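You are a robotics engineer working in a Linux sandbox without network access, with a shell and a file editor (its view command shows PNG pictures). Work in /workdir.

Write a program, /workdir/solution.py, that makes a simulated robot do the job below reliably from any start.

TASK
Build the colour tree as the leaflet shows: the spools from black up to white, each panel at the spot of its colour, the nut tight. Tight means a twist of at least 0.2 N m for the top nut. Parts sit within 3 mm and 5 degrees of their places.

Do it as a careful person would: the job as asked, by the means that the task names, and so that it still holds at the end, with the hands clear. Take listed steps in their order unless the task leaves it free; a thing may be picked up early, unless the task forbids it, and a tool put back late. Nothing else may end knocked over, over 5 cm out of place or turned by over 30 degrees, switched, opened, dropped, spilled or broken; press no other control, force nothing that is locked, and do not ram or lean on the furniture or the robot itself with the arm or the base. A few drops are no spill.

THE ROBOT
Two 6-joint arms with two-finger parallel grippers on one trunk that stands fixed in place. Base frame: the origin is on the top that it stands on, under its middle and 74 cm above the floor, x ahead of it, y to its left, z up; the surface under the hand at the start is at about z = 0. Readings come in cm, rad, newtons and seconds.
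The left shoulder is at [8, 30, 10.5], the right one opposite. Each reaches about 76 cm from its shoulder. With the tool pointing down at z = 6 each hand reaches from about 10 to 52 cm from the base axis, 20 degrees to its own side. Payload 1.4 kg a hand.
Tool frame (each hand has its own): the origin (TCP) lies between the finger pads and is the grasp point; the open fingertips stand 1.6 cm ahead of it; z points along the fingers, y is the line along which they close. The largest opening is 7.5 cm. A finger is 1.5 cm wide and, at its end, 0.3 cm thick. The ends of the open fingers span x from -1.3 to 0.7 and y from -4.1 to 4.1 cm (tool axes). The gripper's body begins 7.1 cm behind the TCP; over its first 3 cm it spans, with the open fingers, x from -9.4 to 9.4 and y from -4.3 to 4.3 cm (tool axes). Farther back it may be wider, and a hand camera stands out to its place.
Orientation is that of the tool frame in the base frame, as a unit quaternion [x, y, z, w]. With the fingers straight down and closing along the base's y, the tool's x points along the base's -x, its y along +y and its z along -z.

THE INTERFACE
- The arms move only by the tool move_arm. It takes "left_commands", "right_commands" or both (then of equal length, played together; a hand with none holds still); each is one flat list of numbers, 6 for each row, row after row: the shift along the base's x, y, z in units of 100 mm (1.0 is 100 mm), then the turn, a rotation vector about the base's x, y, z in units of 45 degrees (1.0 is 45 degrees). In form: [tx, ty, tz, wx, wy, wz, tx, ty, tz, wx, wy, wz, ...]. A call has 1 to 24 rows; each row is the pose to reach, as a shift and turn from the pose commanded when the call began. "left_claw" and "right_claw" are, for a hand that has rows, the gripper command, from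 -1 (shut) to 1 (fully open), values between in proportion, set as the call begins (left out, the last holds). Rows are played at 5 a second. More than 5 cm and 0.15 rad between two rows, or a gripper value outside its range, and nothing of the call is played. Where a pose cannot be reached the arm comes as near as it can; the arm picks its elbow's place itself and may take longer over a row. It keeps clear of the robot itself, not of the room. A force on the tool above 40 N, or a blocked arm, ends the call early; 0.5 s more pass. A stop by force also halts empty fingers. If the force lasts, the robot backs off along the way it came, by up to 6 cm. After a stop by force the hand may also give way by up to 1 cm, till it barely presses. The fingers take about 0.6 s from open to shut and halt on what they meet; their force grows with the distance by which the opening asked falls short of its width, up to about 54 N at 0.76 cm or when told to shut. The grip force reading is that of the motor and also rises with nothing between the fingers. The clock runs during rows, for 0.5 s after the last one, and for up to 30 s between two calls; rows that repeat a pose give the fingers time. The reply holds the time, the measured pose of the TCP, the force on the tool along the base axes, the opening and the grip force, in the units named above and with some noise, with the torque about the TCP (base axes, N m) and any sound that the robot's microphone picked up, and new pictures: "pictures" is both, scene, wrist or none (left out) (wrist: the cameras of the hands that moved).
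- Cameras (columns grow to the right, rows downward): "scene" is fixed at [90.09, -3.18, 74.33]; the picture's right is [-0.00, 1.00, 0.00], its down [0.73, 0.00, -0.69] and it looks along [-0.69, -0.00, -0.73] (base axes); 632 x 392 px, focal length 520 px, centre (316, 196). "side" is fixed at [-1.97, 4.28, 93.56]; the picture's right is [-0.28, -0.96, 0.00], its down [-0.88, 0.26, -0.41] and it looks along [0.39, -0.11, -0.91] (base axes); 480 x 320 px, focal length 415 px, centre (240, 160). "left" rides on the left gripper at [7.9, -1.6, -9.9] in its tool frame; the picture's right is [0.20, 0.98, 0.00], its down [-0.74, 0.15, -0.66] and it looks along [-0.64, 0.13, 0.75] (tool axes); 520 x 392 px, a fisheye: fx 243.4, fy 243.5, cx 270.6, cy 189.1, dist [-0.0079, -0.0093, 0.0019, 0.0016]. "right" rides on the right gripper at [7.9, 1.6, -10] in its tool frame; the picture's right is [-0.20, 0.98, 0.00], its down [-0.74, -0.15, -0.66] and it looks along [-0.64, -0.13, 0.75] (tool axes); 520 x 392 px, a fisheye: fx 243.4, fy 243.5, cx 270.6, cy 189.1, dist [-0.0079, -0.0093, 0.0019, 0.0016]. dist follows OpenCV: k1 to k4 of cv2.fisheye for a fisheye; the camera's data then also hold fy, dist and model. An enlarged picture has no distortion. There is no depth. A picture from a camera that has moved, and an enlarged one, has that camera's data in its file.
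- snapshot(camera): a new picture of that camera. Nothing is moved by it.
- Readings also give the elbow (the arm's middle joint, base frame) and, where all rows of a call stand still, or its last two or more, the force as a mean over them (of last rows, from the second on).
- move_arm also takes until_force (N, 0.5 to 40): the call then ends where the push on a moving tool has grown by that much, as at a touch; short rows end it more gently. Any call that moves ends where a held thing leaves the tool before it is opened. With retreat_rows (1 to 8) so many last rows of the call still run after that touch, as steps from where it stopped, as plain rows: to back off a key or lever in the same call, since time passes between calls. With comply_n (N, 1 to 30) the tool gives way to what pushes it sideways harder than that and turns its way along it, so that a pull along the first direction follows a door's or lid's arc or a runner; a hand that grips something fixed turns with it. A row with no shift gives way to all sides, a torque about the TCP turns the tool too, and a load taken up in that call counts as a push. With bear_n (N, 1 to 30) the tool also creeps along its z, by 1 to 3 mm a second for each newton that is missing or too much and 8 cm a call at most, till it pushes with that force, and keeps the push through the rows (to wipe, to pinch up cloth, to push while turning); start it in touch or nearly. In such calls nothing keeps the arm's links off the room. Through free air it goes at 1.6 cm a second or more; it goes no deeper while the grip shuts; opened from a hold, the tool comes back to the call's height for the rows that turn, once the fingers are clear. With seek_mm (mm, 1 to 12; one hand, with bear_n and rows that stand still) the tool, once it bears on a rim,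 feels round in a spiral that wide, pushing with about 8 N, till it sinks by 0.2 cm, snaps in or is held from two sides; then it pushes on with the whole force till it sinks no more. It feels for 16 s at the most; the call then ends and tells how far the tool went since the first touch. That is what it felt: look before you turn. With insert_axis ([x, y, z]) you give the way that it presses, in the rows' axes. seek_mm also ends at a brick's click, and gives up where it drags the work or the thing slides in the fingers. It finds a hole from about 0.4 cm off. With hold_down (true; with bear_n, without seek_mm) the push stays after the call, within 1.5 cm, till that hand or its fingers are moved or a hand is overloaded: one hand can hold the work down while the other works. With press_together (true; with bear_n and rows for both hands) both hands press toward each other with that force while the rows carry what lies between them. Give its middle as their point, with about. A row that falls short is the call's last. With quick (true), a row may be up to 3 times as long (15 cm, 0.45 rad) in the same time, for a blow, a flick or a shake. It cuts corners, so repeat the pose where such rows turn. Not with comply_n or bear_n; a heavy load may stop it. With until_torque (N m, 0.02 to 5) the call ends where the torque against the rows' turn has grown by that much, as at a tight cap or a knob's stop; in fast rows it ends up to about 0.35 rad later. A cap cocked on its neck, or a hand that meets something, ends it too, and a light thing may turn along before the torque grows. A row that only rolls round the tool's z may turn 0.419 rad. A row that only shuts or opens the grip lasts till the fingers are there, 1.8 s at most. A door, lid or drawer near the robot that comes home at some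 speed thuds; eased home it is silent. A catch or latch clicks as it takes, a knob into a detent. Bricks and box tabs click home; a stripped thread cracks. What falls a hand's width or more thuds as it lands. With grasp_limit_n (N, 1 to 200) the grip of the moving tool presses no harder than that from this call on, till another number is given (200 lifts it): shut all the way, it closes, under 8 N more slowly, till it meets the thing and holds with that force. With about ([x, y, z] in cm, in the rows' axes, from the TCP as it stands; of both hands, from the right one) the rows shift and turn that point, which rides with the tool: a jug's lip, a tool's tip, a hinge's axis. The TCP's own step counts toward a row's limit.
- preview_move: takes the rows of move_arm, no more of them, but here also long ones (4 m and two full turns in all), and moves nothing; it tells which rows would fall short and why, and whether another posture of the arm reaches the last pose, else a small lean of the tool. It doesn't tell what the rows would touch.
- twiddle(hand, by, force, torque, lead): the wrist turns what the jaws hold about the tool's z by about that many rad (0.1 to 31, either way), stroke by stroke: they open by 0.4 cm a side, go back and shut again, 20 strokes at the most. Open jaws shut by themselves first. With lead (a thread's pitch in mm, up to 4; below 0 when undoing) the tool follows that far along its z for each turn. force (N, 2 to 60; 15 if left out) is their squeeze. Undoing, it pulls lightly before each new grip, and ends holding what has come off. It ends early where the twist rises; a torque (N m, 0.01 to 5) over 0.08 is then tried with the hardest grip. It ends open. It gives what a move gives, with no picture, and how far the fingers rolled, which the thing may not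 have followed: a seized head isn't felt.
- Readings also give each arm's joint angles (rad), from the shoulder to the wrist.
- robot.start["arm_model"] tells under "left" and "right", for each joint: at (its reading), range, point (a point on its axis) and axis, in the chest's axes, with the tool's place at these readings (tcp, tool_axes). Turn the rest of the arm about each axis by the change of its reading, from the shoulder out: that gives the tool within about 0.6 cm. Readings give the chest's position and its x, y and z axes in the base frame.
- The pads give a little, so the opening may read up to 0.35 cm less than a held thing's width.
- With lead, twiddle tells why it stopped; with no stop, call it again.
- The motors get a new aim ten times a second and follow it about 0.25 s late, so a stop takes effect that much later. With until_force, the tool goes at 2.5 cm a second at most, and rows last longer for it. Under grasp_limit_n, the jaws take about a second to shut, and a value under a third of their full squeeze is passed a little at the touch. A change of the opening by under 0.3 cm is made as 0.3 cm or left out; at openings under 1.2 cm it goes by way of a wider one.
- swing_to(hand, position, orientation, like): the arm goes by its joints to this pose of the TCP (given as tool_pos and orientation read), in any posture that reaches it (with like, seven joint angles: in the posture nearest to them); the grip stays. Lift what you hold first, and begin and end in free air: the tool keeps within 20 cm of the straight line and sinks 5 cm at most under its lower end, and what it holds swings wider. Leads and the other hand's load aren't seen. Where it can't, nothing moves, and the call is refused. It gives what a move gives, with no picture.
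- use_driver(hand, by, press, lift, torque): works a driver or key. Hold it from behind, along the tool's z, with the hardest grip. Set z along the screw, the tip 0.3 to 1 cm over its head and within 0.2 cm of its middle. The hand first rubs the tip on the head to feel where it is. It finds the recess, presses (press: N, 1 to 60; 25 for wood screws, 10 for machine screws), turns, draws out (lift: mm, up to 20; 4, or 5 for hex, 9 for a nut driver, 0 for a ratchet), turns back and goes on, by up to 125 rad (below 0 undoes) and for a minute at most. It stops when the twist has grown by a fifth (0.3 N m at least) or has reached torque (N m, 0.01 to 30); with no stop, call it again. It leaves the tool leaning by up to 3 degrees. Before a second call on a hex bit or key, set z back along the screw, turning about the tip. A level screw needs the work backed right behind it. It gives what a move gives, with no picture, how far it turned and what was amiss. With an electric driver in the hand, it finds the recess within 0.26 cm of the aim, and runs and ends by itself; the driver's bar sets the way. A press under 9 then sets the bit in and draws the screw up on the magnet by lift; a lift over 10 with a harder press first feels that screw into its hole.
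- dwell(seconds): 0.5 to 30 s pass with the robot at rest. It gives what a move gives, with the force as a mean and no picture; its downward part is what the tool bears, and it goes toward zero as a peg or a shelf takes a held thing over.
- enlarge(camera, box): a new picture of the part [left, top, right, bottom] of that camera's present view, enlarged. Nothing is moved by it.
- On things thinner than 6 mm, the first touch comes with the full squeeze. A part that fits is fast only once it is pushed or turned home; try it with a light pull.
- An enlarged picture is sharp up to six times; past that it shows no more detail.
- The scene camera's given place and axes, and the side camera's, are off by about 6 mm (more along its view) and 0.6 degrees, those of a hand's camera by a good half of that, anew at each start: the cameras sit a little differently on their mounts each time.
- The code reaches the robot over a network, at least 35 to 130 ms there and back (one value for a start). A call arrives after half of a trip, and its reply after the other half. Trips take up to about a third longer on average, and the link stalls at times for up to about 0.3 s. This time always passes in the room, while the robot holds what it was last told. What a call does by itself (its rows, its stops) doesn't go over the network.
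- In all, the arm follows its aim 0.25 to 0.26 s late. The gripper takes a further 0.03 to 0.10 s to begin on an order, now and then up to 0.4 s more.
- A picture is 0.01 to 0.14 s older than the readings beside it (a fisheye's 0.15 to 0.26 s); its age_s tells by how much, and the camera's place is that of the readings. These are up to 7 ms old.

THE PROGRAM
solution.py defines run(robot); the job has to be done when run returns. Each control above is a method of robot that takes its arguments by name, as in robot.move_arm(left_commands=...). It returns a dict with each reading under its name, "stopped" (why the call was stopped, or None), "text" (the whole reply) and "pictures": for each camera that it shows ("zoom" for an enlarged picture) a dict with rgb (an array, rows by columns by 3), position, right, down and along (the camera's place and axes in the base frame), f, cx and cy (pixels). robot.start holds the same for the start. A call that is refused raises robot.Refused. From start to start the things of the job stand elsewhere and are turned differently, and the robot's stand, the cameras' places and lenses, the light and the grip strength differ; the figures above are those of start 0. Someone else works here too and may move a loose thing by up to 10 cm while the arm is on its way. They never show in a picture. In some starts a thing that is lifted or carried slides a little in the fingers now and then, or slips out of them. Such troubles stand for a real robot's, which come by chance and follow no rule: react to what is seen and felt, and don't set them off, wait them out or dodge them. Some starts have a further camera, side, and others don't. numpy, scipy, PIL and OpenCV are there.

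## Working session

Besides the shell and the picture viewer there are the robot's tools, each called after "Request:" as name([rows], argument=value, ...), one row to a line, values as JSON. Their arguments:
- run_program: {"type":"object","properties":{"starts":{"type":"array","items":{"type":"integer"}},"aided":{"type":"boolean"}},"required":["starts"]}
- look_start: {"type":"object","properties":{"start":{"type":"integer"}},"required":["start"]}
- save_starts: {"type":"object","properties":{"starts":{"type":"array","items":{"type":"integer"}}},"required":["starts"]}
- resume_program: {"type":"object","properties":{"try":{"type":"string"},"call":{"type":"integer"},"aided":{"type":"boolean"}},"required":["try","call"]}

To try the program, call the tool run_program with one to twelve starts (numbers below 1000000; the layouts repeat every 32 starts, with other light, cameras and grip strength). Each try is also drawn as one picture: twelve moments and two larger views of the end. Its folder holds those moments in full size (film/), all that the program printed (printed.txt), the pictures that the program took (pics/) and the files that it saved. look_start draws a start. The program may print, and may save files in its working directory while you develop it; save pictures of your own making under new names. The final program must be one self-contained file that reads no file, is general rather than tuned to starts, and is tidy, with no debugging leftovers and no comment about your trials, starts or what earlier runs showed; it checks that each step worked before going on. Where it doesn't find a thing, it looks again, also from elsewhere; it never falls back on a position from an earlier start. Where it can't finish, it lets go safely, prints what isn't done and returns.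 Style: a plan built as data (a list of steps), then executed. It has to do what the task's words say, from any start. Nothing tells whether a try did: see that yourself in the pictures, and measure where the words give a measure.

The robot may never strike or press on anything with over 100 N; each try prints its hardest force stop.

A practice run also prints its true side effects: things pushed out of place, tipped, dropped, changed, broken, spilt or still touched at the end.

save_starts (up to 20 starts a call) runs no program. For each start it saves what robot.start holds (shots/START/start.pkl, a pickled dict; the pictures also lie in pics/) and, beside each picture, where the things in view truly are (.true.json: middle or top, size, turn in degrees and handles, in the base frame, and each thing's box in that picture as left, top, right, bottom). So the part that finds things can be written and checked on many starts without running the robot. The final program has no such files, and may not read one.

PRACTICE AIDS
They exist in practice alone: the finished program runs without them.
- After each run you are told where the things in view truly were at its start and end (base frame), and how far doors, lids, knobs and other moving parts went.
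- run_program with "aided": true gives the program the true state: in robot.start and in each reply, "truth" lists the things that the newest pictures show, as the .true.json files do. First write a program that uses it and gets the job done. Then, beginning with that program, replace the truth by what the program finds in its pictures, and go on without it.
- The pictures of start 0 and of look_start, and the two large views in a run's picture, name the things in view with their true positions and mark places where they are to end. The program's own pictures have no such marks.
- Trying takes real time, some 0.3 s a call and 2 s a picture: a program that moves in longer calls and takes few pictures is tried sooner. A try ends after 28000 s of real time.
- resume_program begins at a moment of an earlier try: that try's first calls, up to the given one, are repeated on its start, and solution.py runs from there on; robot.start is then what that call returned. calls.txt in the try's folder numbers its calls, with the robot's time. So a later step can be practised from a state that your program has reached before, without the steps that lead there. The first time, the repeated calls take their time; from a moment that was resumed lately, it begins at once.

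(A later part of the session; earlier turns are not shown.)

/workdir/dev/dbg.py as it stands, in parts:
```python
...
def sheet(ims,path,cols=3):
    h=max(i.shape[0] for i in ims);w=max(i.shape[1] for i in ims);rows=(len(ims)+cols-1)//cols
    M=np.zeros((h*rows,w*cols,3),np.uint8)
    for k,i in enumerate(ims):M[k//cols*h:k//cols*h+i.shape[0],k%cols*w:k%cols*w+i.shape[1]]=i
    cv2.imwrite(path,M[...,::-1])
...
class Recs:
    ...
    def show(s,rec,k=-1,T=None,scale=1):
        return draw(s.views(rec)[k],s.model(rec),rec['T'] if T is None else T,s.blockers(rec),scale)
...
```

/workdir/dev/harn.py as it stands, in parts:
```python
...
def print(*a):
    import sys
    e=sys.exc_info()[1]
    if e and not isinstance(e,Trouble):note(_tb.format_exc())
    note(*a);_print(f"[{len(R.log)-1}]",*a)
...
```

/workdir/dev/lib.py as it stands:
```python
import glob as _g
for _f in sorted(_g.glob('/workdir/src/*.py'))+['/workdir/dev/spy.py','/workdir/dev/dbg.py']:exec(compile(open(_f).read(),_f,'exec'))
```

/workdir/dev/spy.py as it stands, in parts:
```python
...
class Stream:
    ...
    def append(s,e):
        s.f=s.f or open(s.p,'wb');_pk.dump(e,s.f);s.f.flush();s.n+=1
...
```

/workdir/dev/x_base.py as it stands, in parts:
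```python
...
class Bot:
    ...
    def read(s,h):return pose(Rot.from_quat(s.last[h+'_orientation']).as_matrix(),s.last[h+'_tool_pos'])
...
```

Request:
run_program(starts=[167,168,175,224,226,229,230,233,236,237], aided=true)

```text
start 167: the program ran to its end; ended at 1950 s after 1503 calls; force stops 0; side effects: none; picture: runs/042_start167/film.png
truly, at the start (base frame, cm): colour tree foot middle [39.3, 13.4, 8.2], turned 31.0 degrees; black spool middle [30.8, -12.1, 1.2], turned 24.0 degrees; dark grey spool middle [22.3, 17.3, 1.2], turned 172.0 degrees; middle grey spool middle [18.9, -18.9, 1.2], turned 107.0 degrees; light grey spool middle [21.2, -3.5, 1.2], turned -32.0 degrees; white spool middle [25.5, 38.6, 1.2], turned -114.0 degrees; red colour panel middle [45.4, -10.4, 7.4], turned 22.0 degrees; orange colour panel middle [43.5, 40.5, 7.4], turned 9.0 degrees; yellow colour panel middle [47.7, -16.1, 7.4], turned 22.0 degrees; green colour panel middle [43.0, -4.6, 7.4], turned 22.0 degrees; blue colour panel middle [44.5, 34.4, 7.4], turned 9.0 degrees; purple colour panel middle [42.5, 46.6, 7.4], turned 9.0 degrees; top disc middle [22.6, 9.4, 0.4], turned -111.0 degrees; top nut middle [34.8, -31.0, 0.9], turned 0.0 degrees; slotted stand middle [42.3, 40.1, 1.1], turned 9.0 degrees; slotted stand middle [44.3, -11.1, 1.1], turned 22.0 degrees
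truly, at the end (base frame, cm): colour tree foot middle [39.3, 13.4, 8.2], turned 31.0 degrees; black spool middle [39.3, 13.5, 3.8], turned 71.0 degrees; dark grey spool middle [39.3, 13.5, 6.2], turned -110.0 degrees; middle grey spool middle [39.3, 13.5, 8.6], turned 136.0 degrees; light grey spool middle [39.3, 13.4, 11.0], turned 48.0 degrees; white spool middle [39.3, 13.4, 13.3], turned 120.0 degrees; red colour panel middle [44.3, 16.5, 7.8], turned 31.0 degrees; orange colour panel middle [39.2, 19.3, 7.8], turned 91.0 degrees; yellow colour panel middle [34.1, 16.2, 7.8], turned 152.0 degrees; green colour panel middle [34.3, 10.4, 7.8], turned -149.0 degrees; blue colour panel middle [39.5, 7.6, 7.8], turned -88.0 degrees; purple colour panel middle [44.5, 10.6, 7.8], turned -28.0 degrees; top disc middle [39.3, 13.4, 14.9], turned -141.0 degrees; top nut middle [39.3, 13.4, 16.2], turned 68.0 degrees; slotted stand middle [42.5, 40.2, 1.1], turned 9.0 degrees; flat brush middle [27.2, -75.6, 17.1], turned 97.0 degrees
[88] Trouble with "put the black spool on the rod": it is not where it was
[531] Trouble with "put the orange panel in its slot": it is not where it was
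[1503] The colour tree is built.

start 168: the program ran to its end; ended at 2609 s after 1889 calls; force stops 0; side effects: none; picture: runs/042_start168/film.png
truly, at the start (base frame, cm): colour tree foot middle [36.7, -28.3, 8.2], turned -16.0 degrees; black spool middle [14.6, -37.7, 1.2], turned -70.0 degrees; dark grey spool middle [15.8, -20.6, 1.2], turned 68.0 degrees; middle grey spool middle [17.3, -48.2, 1.2], turned 26.0 degrees; light grey spool middle [25.0, -47.3, 1.2], turned -30.0 degrees; white spool middle [9.8, -16.9, 1.2], turned 2.0 degrees; red colour panel middle [41.5, -57.1, 7.4], turned 52.0 degrees; orange colour panel middle [36.9, -4.9, 7.4], turned -38.0 degrees; yellow colour panel middle [46.4, -60.9, 7.4], turned 52.0 degrees; green colour panel middle [36.7, -53.2, 7.4], turned 52.0 degrees; blue colour panel middle [33.0, -9.7, 7.4], turned -38.0 degrees; purple colour panel middle [40.7, 0.0, 7.4], turned -38.0 degrees; top disc middle [15.9, -3.2, 0.4], turned -115.0 degrees; top nut middle [17.5, -57.3, 0.9], turned -43.0 degrees; slotted stand middle [41.0, -58.2, 1.1], turned 52.0 degrees; slotted stand middle [35.7, -4.3, 1.1], turned -38.0 degrees
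truly, at the end (base frame, cm): colour tree foot middle [36.7, -28.3, 8.2], turned -16.0 degrees; black spool middle [36.8, -28.4, 3.8], turned 11.0 degrees; dark grey spool middle [36.8, -28.3, 6.2], turned -44.0 degrees; middle grey spool middle [36.8, -28.3, 8.6], turned 116.0 degrees; light grey spool middle [36.8, -28.3, 11.0], turned -47.0 degrees; white spool middle [36.8, -28.3, 13.3], turned 105.0 degrees; red colour panel middle [42.4, -30.0, 7.8], turned -16.0 degrees; orange colour panel middle [41.0, -24.3, 7.8], turned 43.0 degrees; yellow colour panel middle [35.3, -22.6, 7.8], turned 104.0 degrees; green colour panel middle [31.1, -26.6, 7.8], turned 163.0 degrees; blue colour panel middle [32.5, -32.4, 7.8], turned -136.0 degrees; purple colour panel middle [38.2, -34.0, 7.8], turned -76.0 degrees; top disc middle [36.7, -28.3, 14.9], turned 98.0 degrees; top nut middle [36.7, -28.3, 16.2], turned -14.0 degrees; slotted stand middle [41.1, -58.3, 1.1], turned 52.0 degrees
[184] Trouble with "put the middle grey spool on the rod": the fingers did not get hold of it
[478] Trouble with "put the orange panel in its slot": it is not where it was
[584] Trouble with "put the orange panel in its slot": it is not where it was
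[690] Trouble with "put the orange panel in its slot": it is not where it was
[1889] The colour tree is built.

start 175: the program ran to its end; ended at 1563 s after 1192 calls; force stops 0; side effects: none; picture: runs/042_start175/film.png
truly, at the start (base frame, cm): colour tree foot middle [33.4, 24.3, 8.2], turned 84.0 degrees; black spool middle [27.6, 0.0, 1.2], turned 36.0 degrees; dark grey spool middle [16.6, 23.5, 1.2], turned -143.0 degrees; middle grey spool middle [10.6, 1.9, 1.2], turned -90.0 degrees; light grey spool middle [23.6, 8.2, 1.2], turned -86.0 degrees; white spool middle [18.6, 40.2, 1.2], turned -58.0 degrees; red colour panel middle [43.5, 3.7, 7.4], turned 12.0 degrees; orange colour panel middle [35.8, 44.8, 7.4], turned -26.0 degrees; yellow colour panel middle [44.8, -2.3, 7.4], turned 12.0 degrees; green colour panel middle [42.2, 9.8, 7.4], turned 12.0 degrees; blue colour panel middle [33.1, 39.2, 7.4], turned -26.0 degrees; purple colour panel middle [38.5, 50.4, 7.4], turned -26.0 degrees; top disc middle [13.3, 51.1, 0.4], turned -176.0 degrees; top nut middle [23.8, -17.5, 0.9], turned 15.0 degrees; slotted stand middle [34.6, 45.2, 1.1], turned -26.0 degrees; paint pot middle [68.0, -28.0, 5.0], turned -108.0 degrees
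truly, at the end (base frame, cm): colour tree foot middle [33.4, 24.3, 8.2], turned 84.0 degrees; black spool middle [33.3, 24.2, 3.8], turned 22.0 degrees; dark grey spool middle [33.3, 24.2, 6.2], turned 70.0 degrees; middle grey spool middle [33.3, 24.3, 8.6], turned 60.0 degrees; light grey spool middle [33.3, 24.3, 11.0], turned -99.0 degrees; white spool middle [33.3, 24.2, 13.3], turned -37.0 degrees; red colour panel middle [34.0, 30.1, 7.8], turned 84.0 degrees; orange colour panel middle [28.6, 27.7, 7.8], turned 144.0 degrees; yellow colour panel middle [27.9, 22.0, 7.8], turned -156.0 degrees; green colour panel middle [32.7, 18.4, 7.8], turned -96.0 degrees; blue colour panel middle [38.1, 20.8, 7.8], turned -36.0 degrees; purple colour panel middle [38.7, 26.6, 7.8], turned 24.0 degrees; top disc middle [33.4, 24.3, 14.9], turned 148.0 degrees; top nut middle [33.4, 24.3, 16.2], turned 133.0 degrees; flat brush middle [27.2, -65.6, 17.1], turned 97.0 degrees; flat brush middle [26.2, -66.1, 16.8], turned 98.0 degrees
[437] Trouble with "put the orange panel in its slot": the right arm cannot reach
[1192] The colour tree is built.

start 224: the program ran to its end; ended at 2246 s after 1726 calls; force stops 0; side effects: none; picture: runs/042_start224/film.png
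truly, at the start (base frame, cm): colour tree foot middle [40.0, -3.3, 8.2], turned 161.0 degrees; black spool middle [8.1, -11.7, 1.2], turned -48.0 degrees; dark grey spool middle [21.2, 2.6, 1.2], turned 59.0 degrees; middle grey spool middle [30.2, -26.7, 1.2], turned -100.0 degrees; light grey spool middle [15.1, -3.5, 1.2], turned 4.0 degrees; white spool middle [16.7, 9.6, 1.2], turned -3.0 degrees; red colour panel middle [43.7, -25.5, 7.4], turned 11.0 degrees; orange colour panel middle [44.5, 19.7, 7.4], turned -33.0 degrees; yellow colour panel middle [44.9, -31.6, 7.4], turned 11.0 degrees; green colour panel middle [42.5, -19.5, 7.4], turned 11.0 degrees; blue colour panel middle [41.1, 14.5, 7.4], turned -33.0 degrees; purple colour panel middle [47.9, 25.1, 7.3], turned -33.0 degrees; top disc middle [25.2, 18.5, 0.4], turned -100.0 degrees; top nut middle [27.9, -36.2, 0.9], turned -19.0 degrees; slotted stand middle [43.3, 20.2, 1.1], turned -33.0 degrees; slotted stand middle [42.5, -26.0, 1.1], turned 11.0 degrees
truly, at the end (base frame, cm): colour tree foot middle [40.0, -3.3, 8.2], turned 161.0 degrees; black spool middle [40.0, -3.4, 3.8], turned 128.0 degrees; dark grey spool middle [40.0, -3.3, 6.2], turned -3.0 degrees; middle grey spool middle [40.0, -3.3, 8.6], turned -27.0 degrees; light grey spool middle [40.0, -3.3, 11.0], turned -112.0 degrees; white spool middle [40.0, -3.3, 13.4], turned -65.0 degrees; red colour panel middle [34.5, -1.5, 7.8], turned 162.0 degrees; orange colour panel middle [35.6, -7.2, 7.8], turned -139.0 degrees; yellow colour panel middle [41.2, -9.1, 7.8], turned -79.0 degrees; green colour panel middle [50.0, -16.2, 0.3], turned 27.0 degrees; blue colour panel middle [44.4, 0.6, 7.8], turned 42.0 degrees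; purple colour panel middle [38.9, 2.5, 7.8], turned 102.0 degrees; top disc middle [25.2, 18.5, 0.4], turned -100.0 degrees; top nut middle [27.9, -36.2, 0.9], turned -19.0 degrees; slotted stand middle [42.9, -25.9, 1.1], turned 11.0 degrees; slotted stand middle [43.5, 20.2, 1.1], turned -33.0 degrees
[1080] Trouble with "put the green panel in its slot": dropped
[1162] Trouble with "put the green panel in its slot": no hand can reach it
[1242] Trouble with "put the green panel in its slot": no hand can reach it
[1323] Trouble with "put the green panel in its slot": no hand can reach it
[1405] Trouble with "put the green panel in its slot": no hand can reach it
[1486] Trouble with "put the green panel in its slot": no hand can reach it
[1566] Trouble with "put the green panel in its slot": no hand can reach it
[1645] Trouble with "put the green panel in its slot": no hand can reach it
[1726] Trouble with "put the green panel in its slot": no hand can reach it
[1726] Not done: put the green panel in its slot; put the disc on the rod; screw the nut on tight; see that the red panel still stands upright; see that the orange panel still stands upright; see that the yellow panel still stands upright; see that the green panel still stands upright; see that the blue panel still stands upright; see that the purple panel still stands upright; clear the hands

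start 226: the program ran to its end; ended at 1835 s after 1395 calls; force stops 0; side effects: none; picture: runs/042_start226/film.png
truly, at the start (base frame, cm): colour tree foot middle [37.4, 19.3, 8.2], turned 78.0 degrees; black spool middle [18.8, 1.1, 1.2], turned -24.0 degrees; dark grey spool middle [16.5, 29.0, 1.2], turned 12.0 degrees; middle grey spool middle [20.2, -13.1, 1.2], turned -97.0 degrees; light grey spool middle [28.8, 5.1, 1.2], turned -96.0 degrees; white spool middle [30.9, 34.5, 1.2], turned 122.0 degrees; red colour panel middle [41.8, -5.3, 7.4], turned 0.0 degrees; orange colour panel middle [41.5, 44.3, 7.4], turned -4.0 degrees; yellow colour panel middle [41.8, -11.4, 7.4], turned 0.0 degrees; green colour panel middle [41.8, 0.9, 7.4], turned 0.0 degrees; blue colour panel middle [41.1, 38.1, 7.4], turned -4.0 degrees; purple colour panel middle [41.9, 50.5, 7.4], turned -4.0 degrees; top disc middle [12.2, 48.2, 0.4], turned -82.0 degrees; top nut middle [14.1, -6.5, 0.9], turned 57.0 degrees; slotted stand middle [40.2, 44.1, 1.1], turned -4.0 degrees; leaflet middle [59.8, 12.2, 13.3], turned -93.0 degrees
truly, at the end (base frame, cm): colour tree foot middle [37.4, 19.3, 8.2], turned 78.0 degrees; black spool middle [37.4, 19.3, 3.8], turned 61.0 degrees; dark grey spool middle [37.4, 19.3, 6.2], turned 21.0 degrees; middle grey spool middle [37.4, 19.4, 8.6], turned -22.0 degrees; light grey spool middle [37.4, 19.3, 11.0], turned -141.0 degrees; white spool middle [37.4, 19.3, 13.3], turned 52.0 degrees; red colour panel middle [38.7, 25.0, 7.8], turned 78.0 degrees; orange colour panel middle [33.0, 23.3, 7.8], turned 137.0 degrees; yellow colour panel middle [31.8, 17.6, 7.8], turned -163.0 degrees; green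 colour panel middle [36.1, 13.6, 7.8], turned -102.0 degrees; blue colour panel middle [41.7, 15.4, 7.8], turned -42.0 degrees; purple colour panel middle [43.0, 21.1, 7.8], turned 17.0 degrees; top disc middle [37.3, 19.3, 14.9], turned -123.0 degrees; top nut middle [37.4, 19.3, 16.2], turned -143.0 degrees; flat brush middle [27.2, -65.6, 17.1], turned 97.0 degrees; flat brush middle [26.2, -66.1, 16.8], turned 98.0 degrees
[144] Trouble with "put the dark grey spool on the rod": dropped
[270] Trouble with "put the dark grey spool on the rod": it is not where it was
[1395] The colour tree is built.

start 229: the program ran to its end; ended at 1785 s after 1389 calls; force stops 0; side effects: none; picture: runs/042_start229/film.png
truly, at the start (base frame, cm): colour tree foot middle [34.0, 17.2, 8.2], turned 86.0 degrees; black spool middle [7.7, 13.5, 1.2], turned 38.0 degrees; dark grey spool middle [23.8, 34.8, 1.2], turned -164.0 degrees; middle grey spool middle [15.9, 1.9, 1.2], turned 74.0 degrees; light grey spool middle [14.5, 11.6, 1.2], turned -81.0 degrees; white spool middle [29.4, 39.7, 1.2], turned -89.0 degrees; red colour panel middle [41.3, -2.7, 7.4], turned 35.0 degrees; orange colour panel middle [45.0, 44.0, 7.4], turned -36.0 degrees; yellow colour panel middle [44.8, -7.8, 7.4], turned 35.0 degrees; green colour panel middle [37.7, 2.4, 7.4], turned 35.0 degrees; blue colour panel middle [41.4, 39.0, 7.4], turned -36.0 degrees; purple colour panel middle [48.6, 49.1, 7.4], turned -36.0 degrees; top disc middle [19.6, 48.4, 0.4], turned -178.0 degrees; top nut middle [23.9, -22.5, 0.9], turned -134.0 degrees; slotted stand middle [43.9, 44.6, 1.1], turned -36.0 degrees; leaflet middle [64.9, 21.7, 13.3], turned -90.0 degrees
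truly, at the end (base frame, cm): colour tree foot middle [34.0, 17.2, 8.2], turned 86.0 degrees; black spool middle [33.9, 17.3, 3.8], turned -54.0 degrees; dark grey spool middle [33.9, 17.3, 6.2], turned 88.0 degrees; middle grey spool middle [34.0, 17.3, 8.6], turned -178.0 degrees; light grey spool middle [33.9, 17.3, 11.0], turned 5.0 degrees; white spool middle [34.0, 17.3, 13.3], turned -86.0 degrees; red colour panel middle [34.3, 23.1, 7.8], turned 87.0 degrees; orange colour panel middle [29.1, 20.5, 7.8], turned 146.0 degrees; yellow colour panel middle [28.7, 14.6, 7.8], turned -154.0 degrees; green colour panel middle [33.6, 11.4, 7.8], turned -94.0 degrees; blue colour panel middle [38.8, 13.9, 7.8], turned -34.0 degrees; purple colour panel middle [39.2, 19.9, 7.8], turned 26.0 degrees; top disc middle [33.9, 17.3, 14.9], turned 28.0 degrees; top nut middle [34.0, 17.2, 16.2], turned -58.0 degrees; flat brush middle [27.2, -65.6, 17.1], turned 97.0 degrees; flat brush middle [26.2, -66.1, 16.8], turned 98.0 degrees
[474] Trouble with "put the orange panel in its slot": dropped
[1389] The colour tree is built.

start 230: the program ran to its end; ended at 2539 s after 1821 calls; force stops 0; side effects: none; picture: runs/042_start230/film.png
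truly, at the start (base frame, cm): colour tree foot middle [20.6, -5.8, 8.2], turned 175.0 degrees; black spool middle [13.9, -18.6, 1.2], turned 44.0 degrees; dark grey spool middle [45.7, -7.9, 1.2], turned -57.0 degrees; middle grey spool middle [23.5, -31.2, 1.2], turned 22.0 degrees; light grey spool middle [35.6, -16.1, 1.2], turned -100.0 degrees; white spool middle [20.9, 8.8, 1.2], turned -25.0 degrees; red colour panel middle [43.6, -36.7, 7.4], turned 0.0 degrees; orange colour panel middle [42.6, 21.4, 7.4], turned 13.0 degrees; yellow colour panel middle [43.6, -43.1, 7.4], turned 0.0 degrees; green colour panel middle [43.6, -30.4, 7.4], turned 0.0 degrees; blue colour panel middle [44.0, 15.4, 7.4], turned 13.0 degrees; purple colour panel middle [41.3, 27.5, 7.4], turned 13.0 degrees; top disc middle [5.5, 12.8, 0.4], turned 105.0 degrees; top nut middle [19.5, -49.2, 0.9], turned -46.0 degrees; slotted stand middle [42.4, -36.9, 1.1], turned 0.0 degrees; slotted stand middle [41.5, 20.9, 1.1], turned 13.0 degrees
truly, at the end (base frame, cm): colour tree foot middle [20.6, -5.8, 8.2], turned 175.0 degrees; black spool middle [20.6, -5.9, 3.8], turned 90.0 degrees; dark grey spool middle [20.6, -5.8, 6.2], turned -25.0 degrees; middle grey spool middle [20.6, -5.8, 8.5], turned 154.0 degrees; light grey spool middle [20.6, -5.8, 10.9], turned -89.0 degrees; white spool middle [20.6, -5.8, 13.3], turned -3.0 degrees; red colour panel middle [14.8, -5.2, 7.8], turned 174.0 degrees; orange colour panel middle [17.2, -10.6, 7.8], turned -125.0 degrees; yellow colour panel middle [23.1, -11.2, 7.8], turned -66.0 degrees; green colour panel middle [26.5, -6.2, 7.8], turned -5.0 degrees; blue colour panel middle [24.0, -1.0, 7.8], turned 54.0 degrees; purple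 colour panel middle [18.1, -0.4, 7.8], turned 115.0 degrees; top disc middle [20.6, -5.9, 14.9], turned -151.0 degrees; top nut middle [19.7, -7.2, 16.2], turned -3.0 degrees; slotted stand middle [42.5, -36.9, 1.1], turned 0.0 degrees; slotted stand middle [41.6, 21.0, 1.1], turned 12.0 degrees
[920] Trouble with "put the disc on the rod": the right arm fell short
[1020] Trouble with "put the disc on the rod": the left arm fell short
[1175] Trouble with "screw the nut on tight": dropped
[1251] Trouble with "screw the nut on tight": no hand can reach it
[1331] Trouble with "screw the nut on tight": no hand can reach it
[1411] Trouble with "screw the nut on tight": no hand can reach it
[1498] Trouble with "screw the nut on tight": it is not where it was
[1581] Trouble with "screw the nut on tight": no hand can reach it
[1660] Trouble with "screw the nut on tight": no hand can reach it
[1741] Trouble with "screw the nut on tight": no hand can reach it
[1821] Trouble with "screw the nut on tight": no hand can reach it
[1821] Not done: screw the nut on tight; see that the red panel still stands upright; see that the orange panel still stands upright; see that the yellow panel still stands upright; see that the green panel still stands upright; see that the blue panel still stands upright; see that the purple panel still stands upright; clear the hands

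start 233: the program ran to its end; ended at 1834 s after 1350 calls; force stops 0; side effects: none; picture: runs/042_start233/film.png
truly, at the start (base frame, cm): colour tree foot middle [34.0, 6.9, 8.2], turned 87.0 degrees; black spool middle [28.4, -8.4, 1.2], turned -79.0 degrees; dark grey spool middle [14.7, 5.0, 1.2], turned -141.0 degrees; middle grey spool middle [24.0, -20.9, 1.2], turned 13.0 degrees; light grey spool middle [20.9, -2.5, 1.2], turned 144.0 degrees; white spool middle [21.0, 7.1, 1.2], turned -41.0 degrees; red colour panel middle [44.4, -16.7, 7.4], turned 28.0 degrees; orange colour panel middle [44.8, 26.8, 7.4], turned -24.0 degrees; yellow colour panel middle [47.3, -22.2, 7.4], turned 28.0 degrees; green colour panel middle [41.5, -11.2, 7.4], turned 28.0 degrees; blue colour panel middle [42.4, 21.1, 7.4], turned -24.0 degrees; purple colour panel middle [47.4, 32.6, 7.3], turned -24.0 degrees; top disc middle [38.0, 45.1, 0.4], turned 51.0 degrees; top nut middle [16.0, -22.4, 0.9], turned 123.0 degrees; slotted stand middle [43.6, 27.1, 1.1], turned -24.0 degrees; slotted stand middle [43.4, -17.5, 1.1], turned 28.0 degrees
truly, at the end (base frame, cm): colour tree foot middle [34.0, 6.9, 8.2], turned 87.0 degrees; black spool middle [33.9, 6.9, 3.8], turned -39.0 degrees; dark grey spool middle [34.0, 7.0, 6.2], turned -47.0 degrees; middle grey spool middle [33.9, 6.9, 8.6], turned 3.0 degrees; light grey spool middle [33.9, 7.0, 11.0], turned 48.0 degrees; white spool middle [34.0, 7.0, 13.3], turned -3.0 degrees; red colour panel middle [34.2, 12.8, 7.8], turned 88.0 degrees; orange colour panel middle [29.0, 10.1, 7.8], turned 147.0 degrees; yellow colour panel middle [28.8, 4.2, 7.8], turned -152.0 degrees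; green colour panel middle [33.7, 1.1, 7.8], turned -92.0 degrees; blue colour panel middle [38.9, 3.8, 7.8], turned -32.0 degrees; purple colour panel middle [39.2, 9.6, 7.8], turned 28.0 degrees; top disc middle [34.0, 7.0, 14.9], turned -53.0 degrees; top nut middle [34.0, 6.9, 16.2], turned -123.0 degrees; slotted stand middle [43.8, 27.0, 1.1], turned -23.0 degrees
[89] Trouble with "put the black spool on the rod": it is not where it was
[358] Trouble with "put the white spool on the rod": dropped
[1350] The colour tree is built.

start 236: the program ran to its end; ended at 2109 s after 1627 calls; force stops 0; side effects: none; picture: runs/042_start236/film.png
truly, at the start (base frame, cm): colour tree foot middle [38.7, 21.2, 8.2], turned 173.0 degrees; black spool middle [21.3, 3.1, 1.2], turned 62.0 degrees; dark grey spool middle [18.0, 32.6, 1.2], turned 160.0 degrees; middle grey spool middle [13.0, -1.8, 1.2], turned 52.0 degrees; light grey spool middle [19.7, 22.4, 1.2], turned 12.0 degrees; white spool middle [18.6, 40.7, 1.2], turned -118.0 degrees; red colour panel middle [39.4, 0.1, 7.4], turned 31.0 degrees; orange colour panel middle [38.3, 43.3, 7.4], turned 5.0 degrees; yellow colour panel middle [42.6, -5.2, 7.4], turned 31.0 degrees; green colour panel middle [36.2, 5.4, 7.4], turned 31.0 degrees; blue colour panel middle [38.8, 37.1, 7.4], turned 5.0 degrees; purple colour panel middle [37.7, 49.5, 7.4], turned 5.0 degrees; top disc middle [31.2, 62.5, 0.4], turned 71.0 degrees; top nut middle [22.0, -10.4, 0.9], turned 86.0 degrees; slotted stand middle [37.0, 43.0, 1.1], turned 5.0 degrees; leaflet middle [59.6, 15.2, 13.3], turned -91.0 degrees
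truly, at the end (base frame, cm): colour tree foot middle [38.7, 21.2, 8.2], turned 173.0 degrees; black spool middle [38.6, 21.1, 3.8], turned 124.0 degrees; dark grey spool middle [38.6, 21.2, 6.2], turned 172.0 degrees; middle grey spool middle [38.6, 21.2, 8.6], turned 130.0 degrees; light grey spool middle [38.6, 21.2, 11.0], turned 94.0 degrees; white spool middle [38.6, 21.2, 13.3], turned 100.0 degrees; red colour panel middle [32.8, 21.9, 7.8], turned 174.0 degrees; orange colour panel middle [35.1, 16.5, 7.8], turned -127.0 degrees; yellow colour panel middle [41.0, 15.7, 7.8], turned -67.0 degrees; green colour panel middle [44.6, 20.5, 7.8], turned -7.0 degrees; blue colour panel middle [42.1, 25.9, 7.8], turned 53.0 degrees; purple colour panel middle [36.4, 26.6, 7.8], turned 113.0 degrees; top disc middle [38.7, 21.2, 14.9], turned 158.0 degrees; top nut middle [38.7, 21.2, 16.2], turned -147.0 degrees; flat brush middle [27.2, -65.6, 17.1], turned 97.0 degrees; flat brush middle [26.2, -66.1, 16.8], turned 98.0 degrees
[149] Trouble with "put the dark grey spool on the rod": the left arm was stopped in row 5 (left hand): the held thing left the tool; the commanded pose is now the measured one
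[1265] Trouble with "put the disc on the rod": dropped
[1627] The colour tree is built.

start 237: the program ran to its end; ended at 2042 s after 1581 calls; force stops 0; side effects: none; picture: runs/042_start237/film.png
truly, at the start (base frame, cm): colour tree foot middle [41.4, 23.7, 8.2], turned 88.0 degrees; black spool middle [22.1, 2.8, 1.2], turned 8.0 degrees; dark grey spool middle [28.3, 49.4, 1.2], turned 167.0 degrees; middle grey spool middle [20.2, -3.7, 1.2], turned -85.0 degrees; light grey spool middle [37.6, 11.8, 1.2], turned 105.0 degrees; white spool middle [31.6, 39.7, 1.2], turned -93.0 degrees; red colour panel middle [43.0, -4.7, 7.4], turned 24.0 degrees; orange colour panel middle [43.4, 46.9, 7.4], turned -15.0 degrees; yellow colour panel middle [45.5, -10.3, 7.4], turned 24.0 degrees; green colour panel middle [40.4, 1.0, 7.4], turned 24.0 degrees; blue colour panel middle [41.8, 40.5, 7.4], turned -15.0 degrees; purple colour panel middle [45.0, 52.9, 7.4], turned -15.0 degrees; top disc middle [10.8, 49.9, 0.4], turned 155.0 degrees; top nut middle [13.7, -8.8, 0.9], turned 66.0 degrees; slotted stand middle [41.9, -5.4, 1.1], turned 24.0 degrees; slotted stand middle [42.2, 47.0, 1.1], turned -15.0 degrees
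truly, at the end (base frame, cm): colour tree foot middle [41.4, 23.7, 8.2], turned 88.0 degrees; black spool middle [41.4, 23.8, 3.8], turned 96.0 degrees; dark grey spool middle [41.4, 23.8, 6.2], turned 159.0 degrees; middle grey spool middle [41.4, 23.7, 8.6], turned 18.0 degrees; light grey spool middle [41.4, 23.7, 11.0], turned -179.0 degrees; white spool middle [41.4, 23.8, 13.3], turned -114.0 degrees; red colour panel middle [41.6, 29.6, 7.8], turned 88.0 degrees; orange colour panel middle [36.5, 26.9, 7.8], turned 147.0 degrees; yellow colour panel middle [36.2, 21.0, 7.8], turned -152.0 degrees; green colour panel middle [41.2, 17.8, 7.8], turned -93.0 degrees; blue colour panel middle [46.4, 20.5, 7.8], turned -33.0 degrees; purple colour panel middle [46.6, 26.4, 7.8], turned 28.0 degrees; top disc middle [41.4, 23.7, 14.9], turned -12.0 degrees; top nut middle [41.4, 23.7, 16.2], turned 44.0 degrees; flat brush middle [27.2, -65.6, 17.1], turned 97.0 degrees; flat brush middle [26.2, -66.1, 16.8], turned 98.0 degrees
[1214] Trouble with "screw the nut on tight": dropped
[1581] The colour tree is built.
```

```bash
cd /workdir; for s in 167 168 175 233 236; do echo "== $s"; python3 dev/mv.py 042_start$s 2>&1 | cut -c1-200 | head -14; done; echo; grep -v "^\[[0-9]*\]   \(w\|tap\)" runs/042_start168/notes.txt | sed -n 1,400p | awk -F'[][]' '($2>=170 && $2<=300) || ($2>=440 && $2<=830)' | cut -c1-230
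```

```text
== 167
042_start167 off: []
  [85-86] black spool [ 30.8 -12.1   1.2]->[25.1 -9.9  1.2] yaw 24.0->24.0 tilt 0 hand 45->9
  [86-87] black spool [25.1 -9.9  1.2]->[23.9 -9.4  1.2] yaw 24.0->23.0 tilt 0 hand 9->9
  [87-88] black spool [23.9 -9.4  1.2]->[21.7 -8.6  1.2] yaw 23.0->23.0 tilt 0 hand 9->11
== 168
042_start168 off: []
  [181-182] middle grey spool [ 17.3 -48.2   1.2]->[ 17.9 -43.2   1.2] yaw 26.0->24.0 tilt 0 hand 6->6
== 175
042_start175 off: ['yellow 0.15/2']

== 233
042_start233 off: []
  [86-87] black spool [28.4 -8.4  1.2]->[21.5 -8.8  1.2] yaw -79.0->-73.0 tilt 0 hand 47->8
  [356-357] white spool [33.7  6.4 22.3]->[27.8 -6.6  1.4] yaw -87.0->-9.0 tilt 91 hand 1->26 was held
  [457-458] white spool [ 24.9 -11.5   1.4]->[ 25.  -11.6   1.2] yaw -6.0->-7.0 tilt 0 hand 1->1 was held
== 236
042_start236 off: []
  [149] stopped in row 5 (left hand): the held thing left the tool; the commanded pose is now the 
  [148-149] dark grey spool [18.1 33.   4.5]->[24.1 37.3  1.2] yaw 158.0->146.0 tilt 0 hand 1->12 was held
  [1263-1264] top disc [42.3 36.7 17.7]->[42.7 31.2  0.4] yaw 64.0->83.0 tilt 0 hand 2->20 was held

[176]  sits dark grey True 0.69/820 0.87/686 0.50/279 0.68/182 [-0.03 -0.02 -0.04] [0.1 0.1 0. ]
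[176] > put the middle grey spool on the rod
[176]  at [ 16.53 -45.66   1.2 ] 0 true (array([ 17.3, -48.2,   1.2]), 0, 26.0)
[181]  loc r 0.74/188 [-0.1 -0.   0. ] err[-0.85  2.51 -0.  ] tilt 0.3/0
[184] Trouble with "put the middle grey spool on the rod": the fingers did not get hold of it
[184] regain
[266] survey foot [-1.1  2.8] 0.6 red 0.3/1 ora 0.3/0 yel 0.4/1 gre 0.2/1 blu 0.1/-1 pur 0.4/-0 mid 0.1 lig 0.1 whi 0.2 dis 0.1 nut 0.3 base [[-3.0, 2.5], [-2.1, 2.4]] t 349
[266]  at [ 16.96 -40.74   1.2 ] 0 true (array([ 17.9, -43.2,   1.2]), 0, 24.0)
[271]  loc r 0.68/190 [ 0.1  0.1 -0. ] err[-0.87  2.54 -0.02] tilt 0.1/0
[277]  loc r 0.61/174 [-0.1  0.1  0. ] err[-0.88  2.52 -0.02] tilt 0.4/1
[441]  look ss 0.80/128 0.63/130 [0.1 0.  0. ] err[-1.78  3.05 -0.03] tilt 73.7/74 yaw 1.3
[443]  loc r 0.61/102 [ 0.2 -0.  -0. ] err[-1.64  2.99 -0.15] tilt 74.2/74 yaw 1.3
[447]  look ss 0.65/136 0.83/57 [-0.2  0.   0.2] err[-1.44  2.87 -0.01] tilt 130.7/131 yaw 0.8
[449]  loc r 0.78/108 [-0.2 -0.1  0.1] err[-1.45  2.76 -0.1 ] tilt 131.1/131 yaw 1.1
[453]  look ss 0.67/136 0.78/57 [-0.   0.1  0. ] err[-1.44  2.86 -0.1 ] tilt 130.7/131 yaw 0.6
[455]  loc l 0.78/184 [-0.1  0.1  0. ] err[-1.55  2.85 -0.16] tilt 131.1/131 yaw 0.9
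[464]  look ss 0.75/160 0.78/145 [ 0.1 -0.   0.1] err[-1.45  2.93 -0.08] tilt 131.0/131 yaw 0.7
[466]  loc l 0.83/182 [ 0.1 -0.1  0. ] err[-1.47  2.86 -0.15] tilt 131.0/131 yaw 0.9
[470]  look ss 0.82/157 0.73/150 [-0.2  0.  -0.1] err[-1.51  2.91 -0.04] tilt 85.5/86 yaw 1.0
[472]  loc l 0.63/180 [-0.1  0.  -0.1] err[-1.41  2.82 -0.04] tilt 85.8/86 yaw 1.1
[476]  look ss 0.82/157 0.74/150 [-0.1  0.  -0. ] err[-1.51  2.83 -0.11] tilt 85.5/86 yaw 1.0
[478] locate failed orange 0.40/224
[478] Trouble with "put the orange panel in its slot": it is not where it was
[478] regain
[566] survey foot [-1.1  2.8] 0.6 red 0.2/0 yel 0.3/0 gre 0.2/1 blu 0.2/-1 pur 0.4/-0 dis 0.1 nut 0.3 base [[-3.0, 2.5], [-2.2, 2.4]] t 761
[570]  look rss 0.77/288 [-0.1 -0.1  0.2] err[-2.25  2.92 -0.28] tilt 164.3/165 yaw 0.2
[573]  loc l 0.66/182 [ 0.1 -0.  -0.3] err[-2.13  2.84 -0.58] tilt 164.6/165 yaw 0.3
[576]  look ss 0.81/156 0.73/150 [ 0.1  0.2 -0.1] err[-1.57  2.87 -0.06] tilt 85.2/86 yaw 0.7
[578]  loc l 0.63/182 [-0.   0.1 -0. ] err[-1.75  2.75 -0.05] tilt 85.6/86 yaw 0.6
[582]  look ss 0.82/156 0.73/149 [ 0.2  0.1 -0. ] err[-1.57  2.85 -0.03] tilt 85.2/86 yaw 0.7
[584] locate failed orange 0.38/226
[584] Trouble with "put the orange panel in its slot": it is not where it was
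[584] regain
[671] survey foot [-1.1  2.8] 0.6 red 0.3/1 yel 0.4/1 gre 0.2/1 blu 0.2/-1 pur 0.2/-0 dis 0.1 nut 0.4 base [[-3.1, 2.5], [-2.2, 2.4]] t 944
[675]  look rss 0.69/308 [ 0.3 -0.8  0.3] err[-2.14  2.28 -0.16] tilt 164.7/165 yaw 0.5
[679]  loc l 0.70/182 [-0.1  0.7 -0.3] err[-2.14  2.77 -0.47] tilt 165.0/165 yaw 1.0
[682]  look ss 0.82/157 0.73/149 [ 0.1  0.2 -0.1] err[-1.52  2.85 -0.04] tilt 85.0/86 yaw 1.6
[684]  loc l 0.62/182 [-0.   0.1  0. ] err[-1.62  2.74  0.06] tilt 85.4/86 yaw 1.5
[688]  look ss 0.82/157 0.73/148 [ 0.1  0.1 -0.1] err[-1.52  2.84 -0.06] tilt 85.0/86 yaw 1.5
[690] locate failed orange 0.39/228
[690] Trouble with "put the orange panel in its slot": it is not where it was
[690] regain
[776] survey foot [-1.1  2.8] 0.6 red 0.3/1 yel 0.4/1 gre 0.2/1 blu 0.1/-1 pur 0.3/-0 dis 0.1 nut 0.3 base [[-3.0, 2.4], [-2.2, 2.4]] t 1132
[780]  look rss 0.79/302 [ 0.3 -0.3  0.2] err[-2.08  2.69 -0.34] tilt 164.9/165 yaw 2.1
[784]  loc l 0.64/182 [-0.2  0.3 -0.1] err[-2.16  2.84 -0.56] tilt 164.8/164 yaw 0.5
[787]  look ss 0.82/157 0.73/149 [-0.   0.1 -0.1] err[-1.52  2.88 -0.04] tilt 85.3/86 yaw 0.7
[789]  loc l 0.63/182 [-0.2  0.1  0. ] err[-1.7   2.85  0.04] tilt 85.7/86 yaw 0.6
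[793]  look ss 0.82/157 0.72/149 [ 0.2  0.  -0.1] err[-1.61  2.87 -0.05] tilt 85.3/86 yaw 0.7
[795]  loc r 0.46/230 [0.2 0.1 0. ] err[-1.66  2.93  0.08] tilt 85.8/86 yaw 0.6
[804]  look ss 0.80/138 0.80/134 [ 0.1 -0.1  0.1] err[-1.58  2.82  0.04] tilt 85.9/86 yaw 1.5
[806]  loc r 0.62/178 [0.1 0.  0.1] err[-1.58  2.96  0.05] tilt 85.9/86 yaw 1.5
```

```bash
cd /workdir; export OMP_NUM_THREADS=1 OPENBLAS_NUM_THREADS=1; grep -h "failed" runs/042_*/notes.txt runs/039_*/notes.txt | cut -c1-100; grep -v "^\[[0-9]*\]   \(w\|tap\)" runs/042_start167/notes.txt | awk -F'[][]' '($2>=500 && $2<=640)' | cut -c1-200;  cat > /tmp/v1.py <<'EOF'
exec(open('dev/lib.py').read())
ims=[]
for run,calls in (('042_start168',(478,795)),('042_start167',(531,))):
  rc=Recs(run)
  for c in calls:
    rec=[r for r in rc.r if r['call']==c][-1];print(rec['support'],len(rec['views']))
    for k in (0,1):
        im=rc.show(rec,k,scale=1.3);ims.append(im)
sheet(ims,'/tmp/a.png',2)
EOF
python3 /tmp/v1.py
```

```text
[88] locate failed black 0.11/198
[531] locate failed orange 0.40/176
[478] locate failed orange 0.40/224
[584] locate failed orange 0.38/226
[690] locate failed orange 0.39/228
[1371] locate failed green 0.69/22
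[1471] locate failed yellow 0.75/22
[845] locate failed purple 0.56/22
[850] locate failed purple 0.65/22
[270] locate failed dark grey 0.13/186
[625] locate failed orange 0.75/22
[1052] locate failed green 0.74/22
[612] locate failed purple 0.79/24
[1498] locate failed nut 0.27/102
[89] locate failed black 0.17/199
[1006] locate failed green 0.78/20
[1011] locate failed green 0.77/20
[856] locate failed purple 0.75/22
[860] locate failed purple 0.76/24
[435] locate failed orange 0.33/30
[798] locate failed blue 0.82/24
[1078] locate failed purple 0.77/24
[1469] locate failed nut 0.37/228
[1481] locate failed nut 0.40/196
[946] locate failed green 0.69/24
[142] locate failed dark grey 0.10/192
[455] locate failed orange 0.79/20
[459] locate failed orange 0.71/22
[731] locate failed blue 0.77/24
[737] locate failed purple 0.77/24
[751] locate failed purple 0.35/92
[285] locate failed white 0.08/168
[504]  look ss 0.74/152 0.81/152 [0.1 0.1 0.1] err[0.07 0.41 0.09] tilt 78.6/78 yaw -1.2
[506]  loc r 0.66/218 [ 0.1  0.  -0.1] err[ 0.06  0.37 -0.02] tilt 77.9/78 yaw -0.9
[517]  look ss 0.76/148 0.67/148 [0.1 0.  0. ] err[ 0.13  0.45 -0.05] tilt 78.1/78 yaw -0.8
[519]  loc r 0.59/182 [-0.  0.  0.] err[ 0.02  0.44 -0.03] tilt 77.8/78 yaw -0.6
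[522]  look ss 0.52/151 0.70/149 [ 0.2  0.2 -0. ] err[ 0.13  0.44 -0.1 ] tilt 86.8/87 yaw -0.3
[524]  loc r 0.65/182 [0.  0.1 0. ] err[-0.02  0.36 -0.09] tilt 87.2/87 yaw -0.3
[529]  look ss 0.51/152 0.70/149 [ 0.2  0.1 -0. ] err[ 0.1   0.44 -0.02] tilt 86.8/87 yaw -0.2
[531] locate failed orange 0.40/176
[531] Trouble with "put the orange panel in its slot": it is not where it was
[531] regain
[617] survey foot [0.1 0.5] 0.3 red 0.2/-1 gre 0.2/-1 blu 0.1/0 pur 0.5/-0 dis 0.1 nut 0.2 base [[0.1, -0.1], [-0.1, 0.2]] t 834
[623]  look lss 0.80/304 0.56/68 0.80/73 [ 0.1  0.2 -0.1] err[ 0.14  0.22 -0.32] tilt 165.6/165 yaw -0.1
[627]  look ss 0.84/73 0.72/69 [-0.  -0.1 -0. ] err[ 0.14  0.2  -0.33] tilt 165.6/165 yaw 0.1
[629]  loc r 0.73/188 [ 0.  -0.2 -0.1] err[ 0.2   0.14 -0.42] tilt 165.6/165 yaw 0.5
[632]  look ss 0.53/154 0.70/159 [ 0.1  0.3 -0. ] err[0.02 0.45 0.02] tilt 88.2/89 yaw -0.1
[634]  loc r 0.66/190 [0.1 0.2 0. ] err[0.   0.37 0.  ] tilt 88.5/89 yaw -0.2
[639]  look ss 0.72/159 0.51/154 [ 0.   0.1 -0. ] err[0.03 0.45 0.07] tilt 88.3/89 yaw 0.0
0.39921074447980776 2
0.4649114469768221 2
0.3952176580809098 2
```

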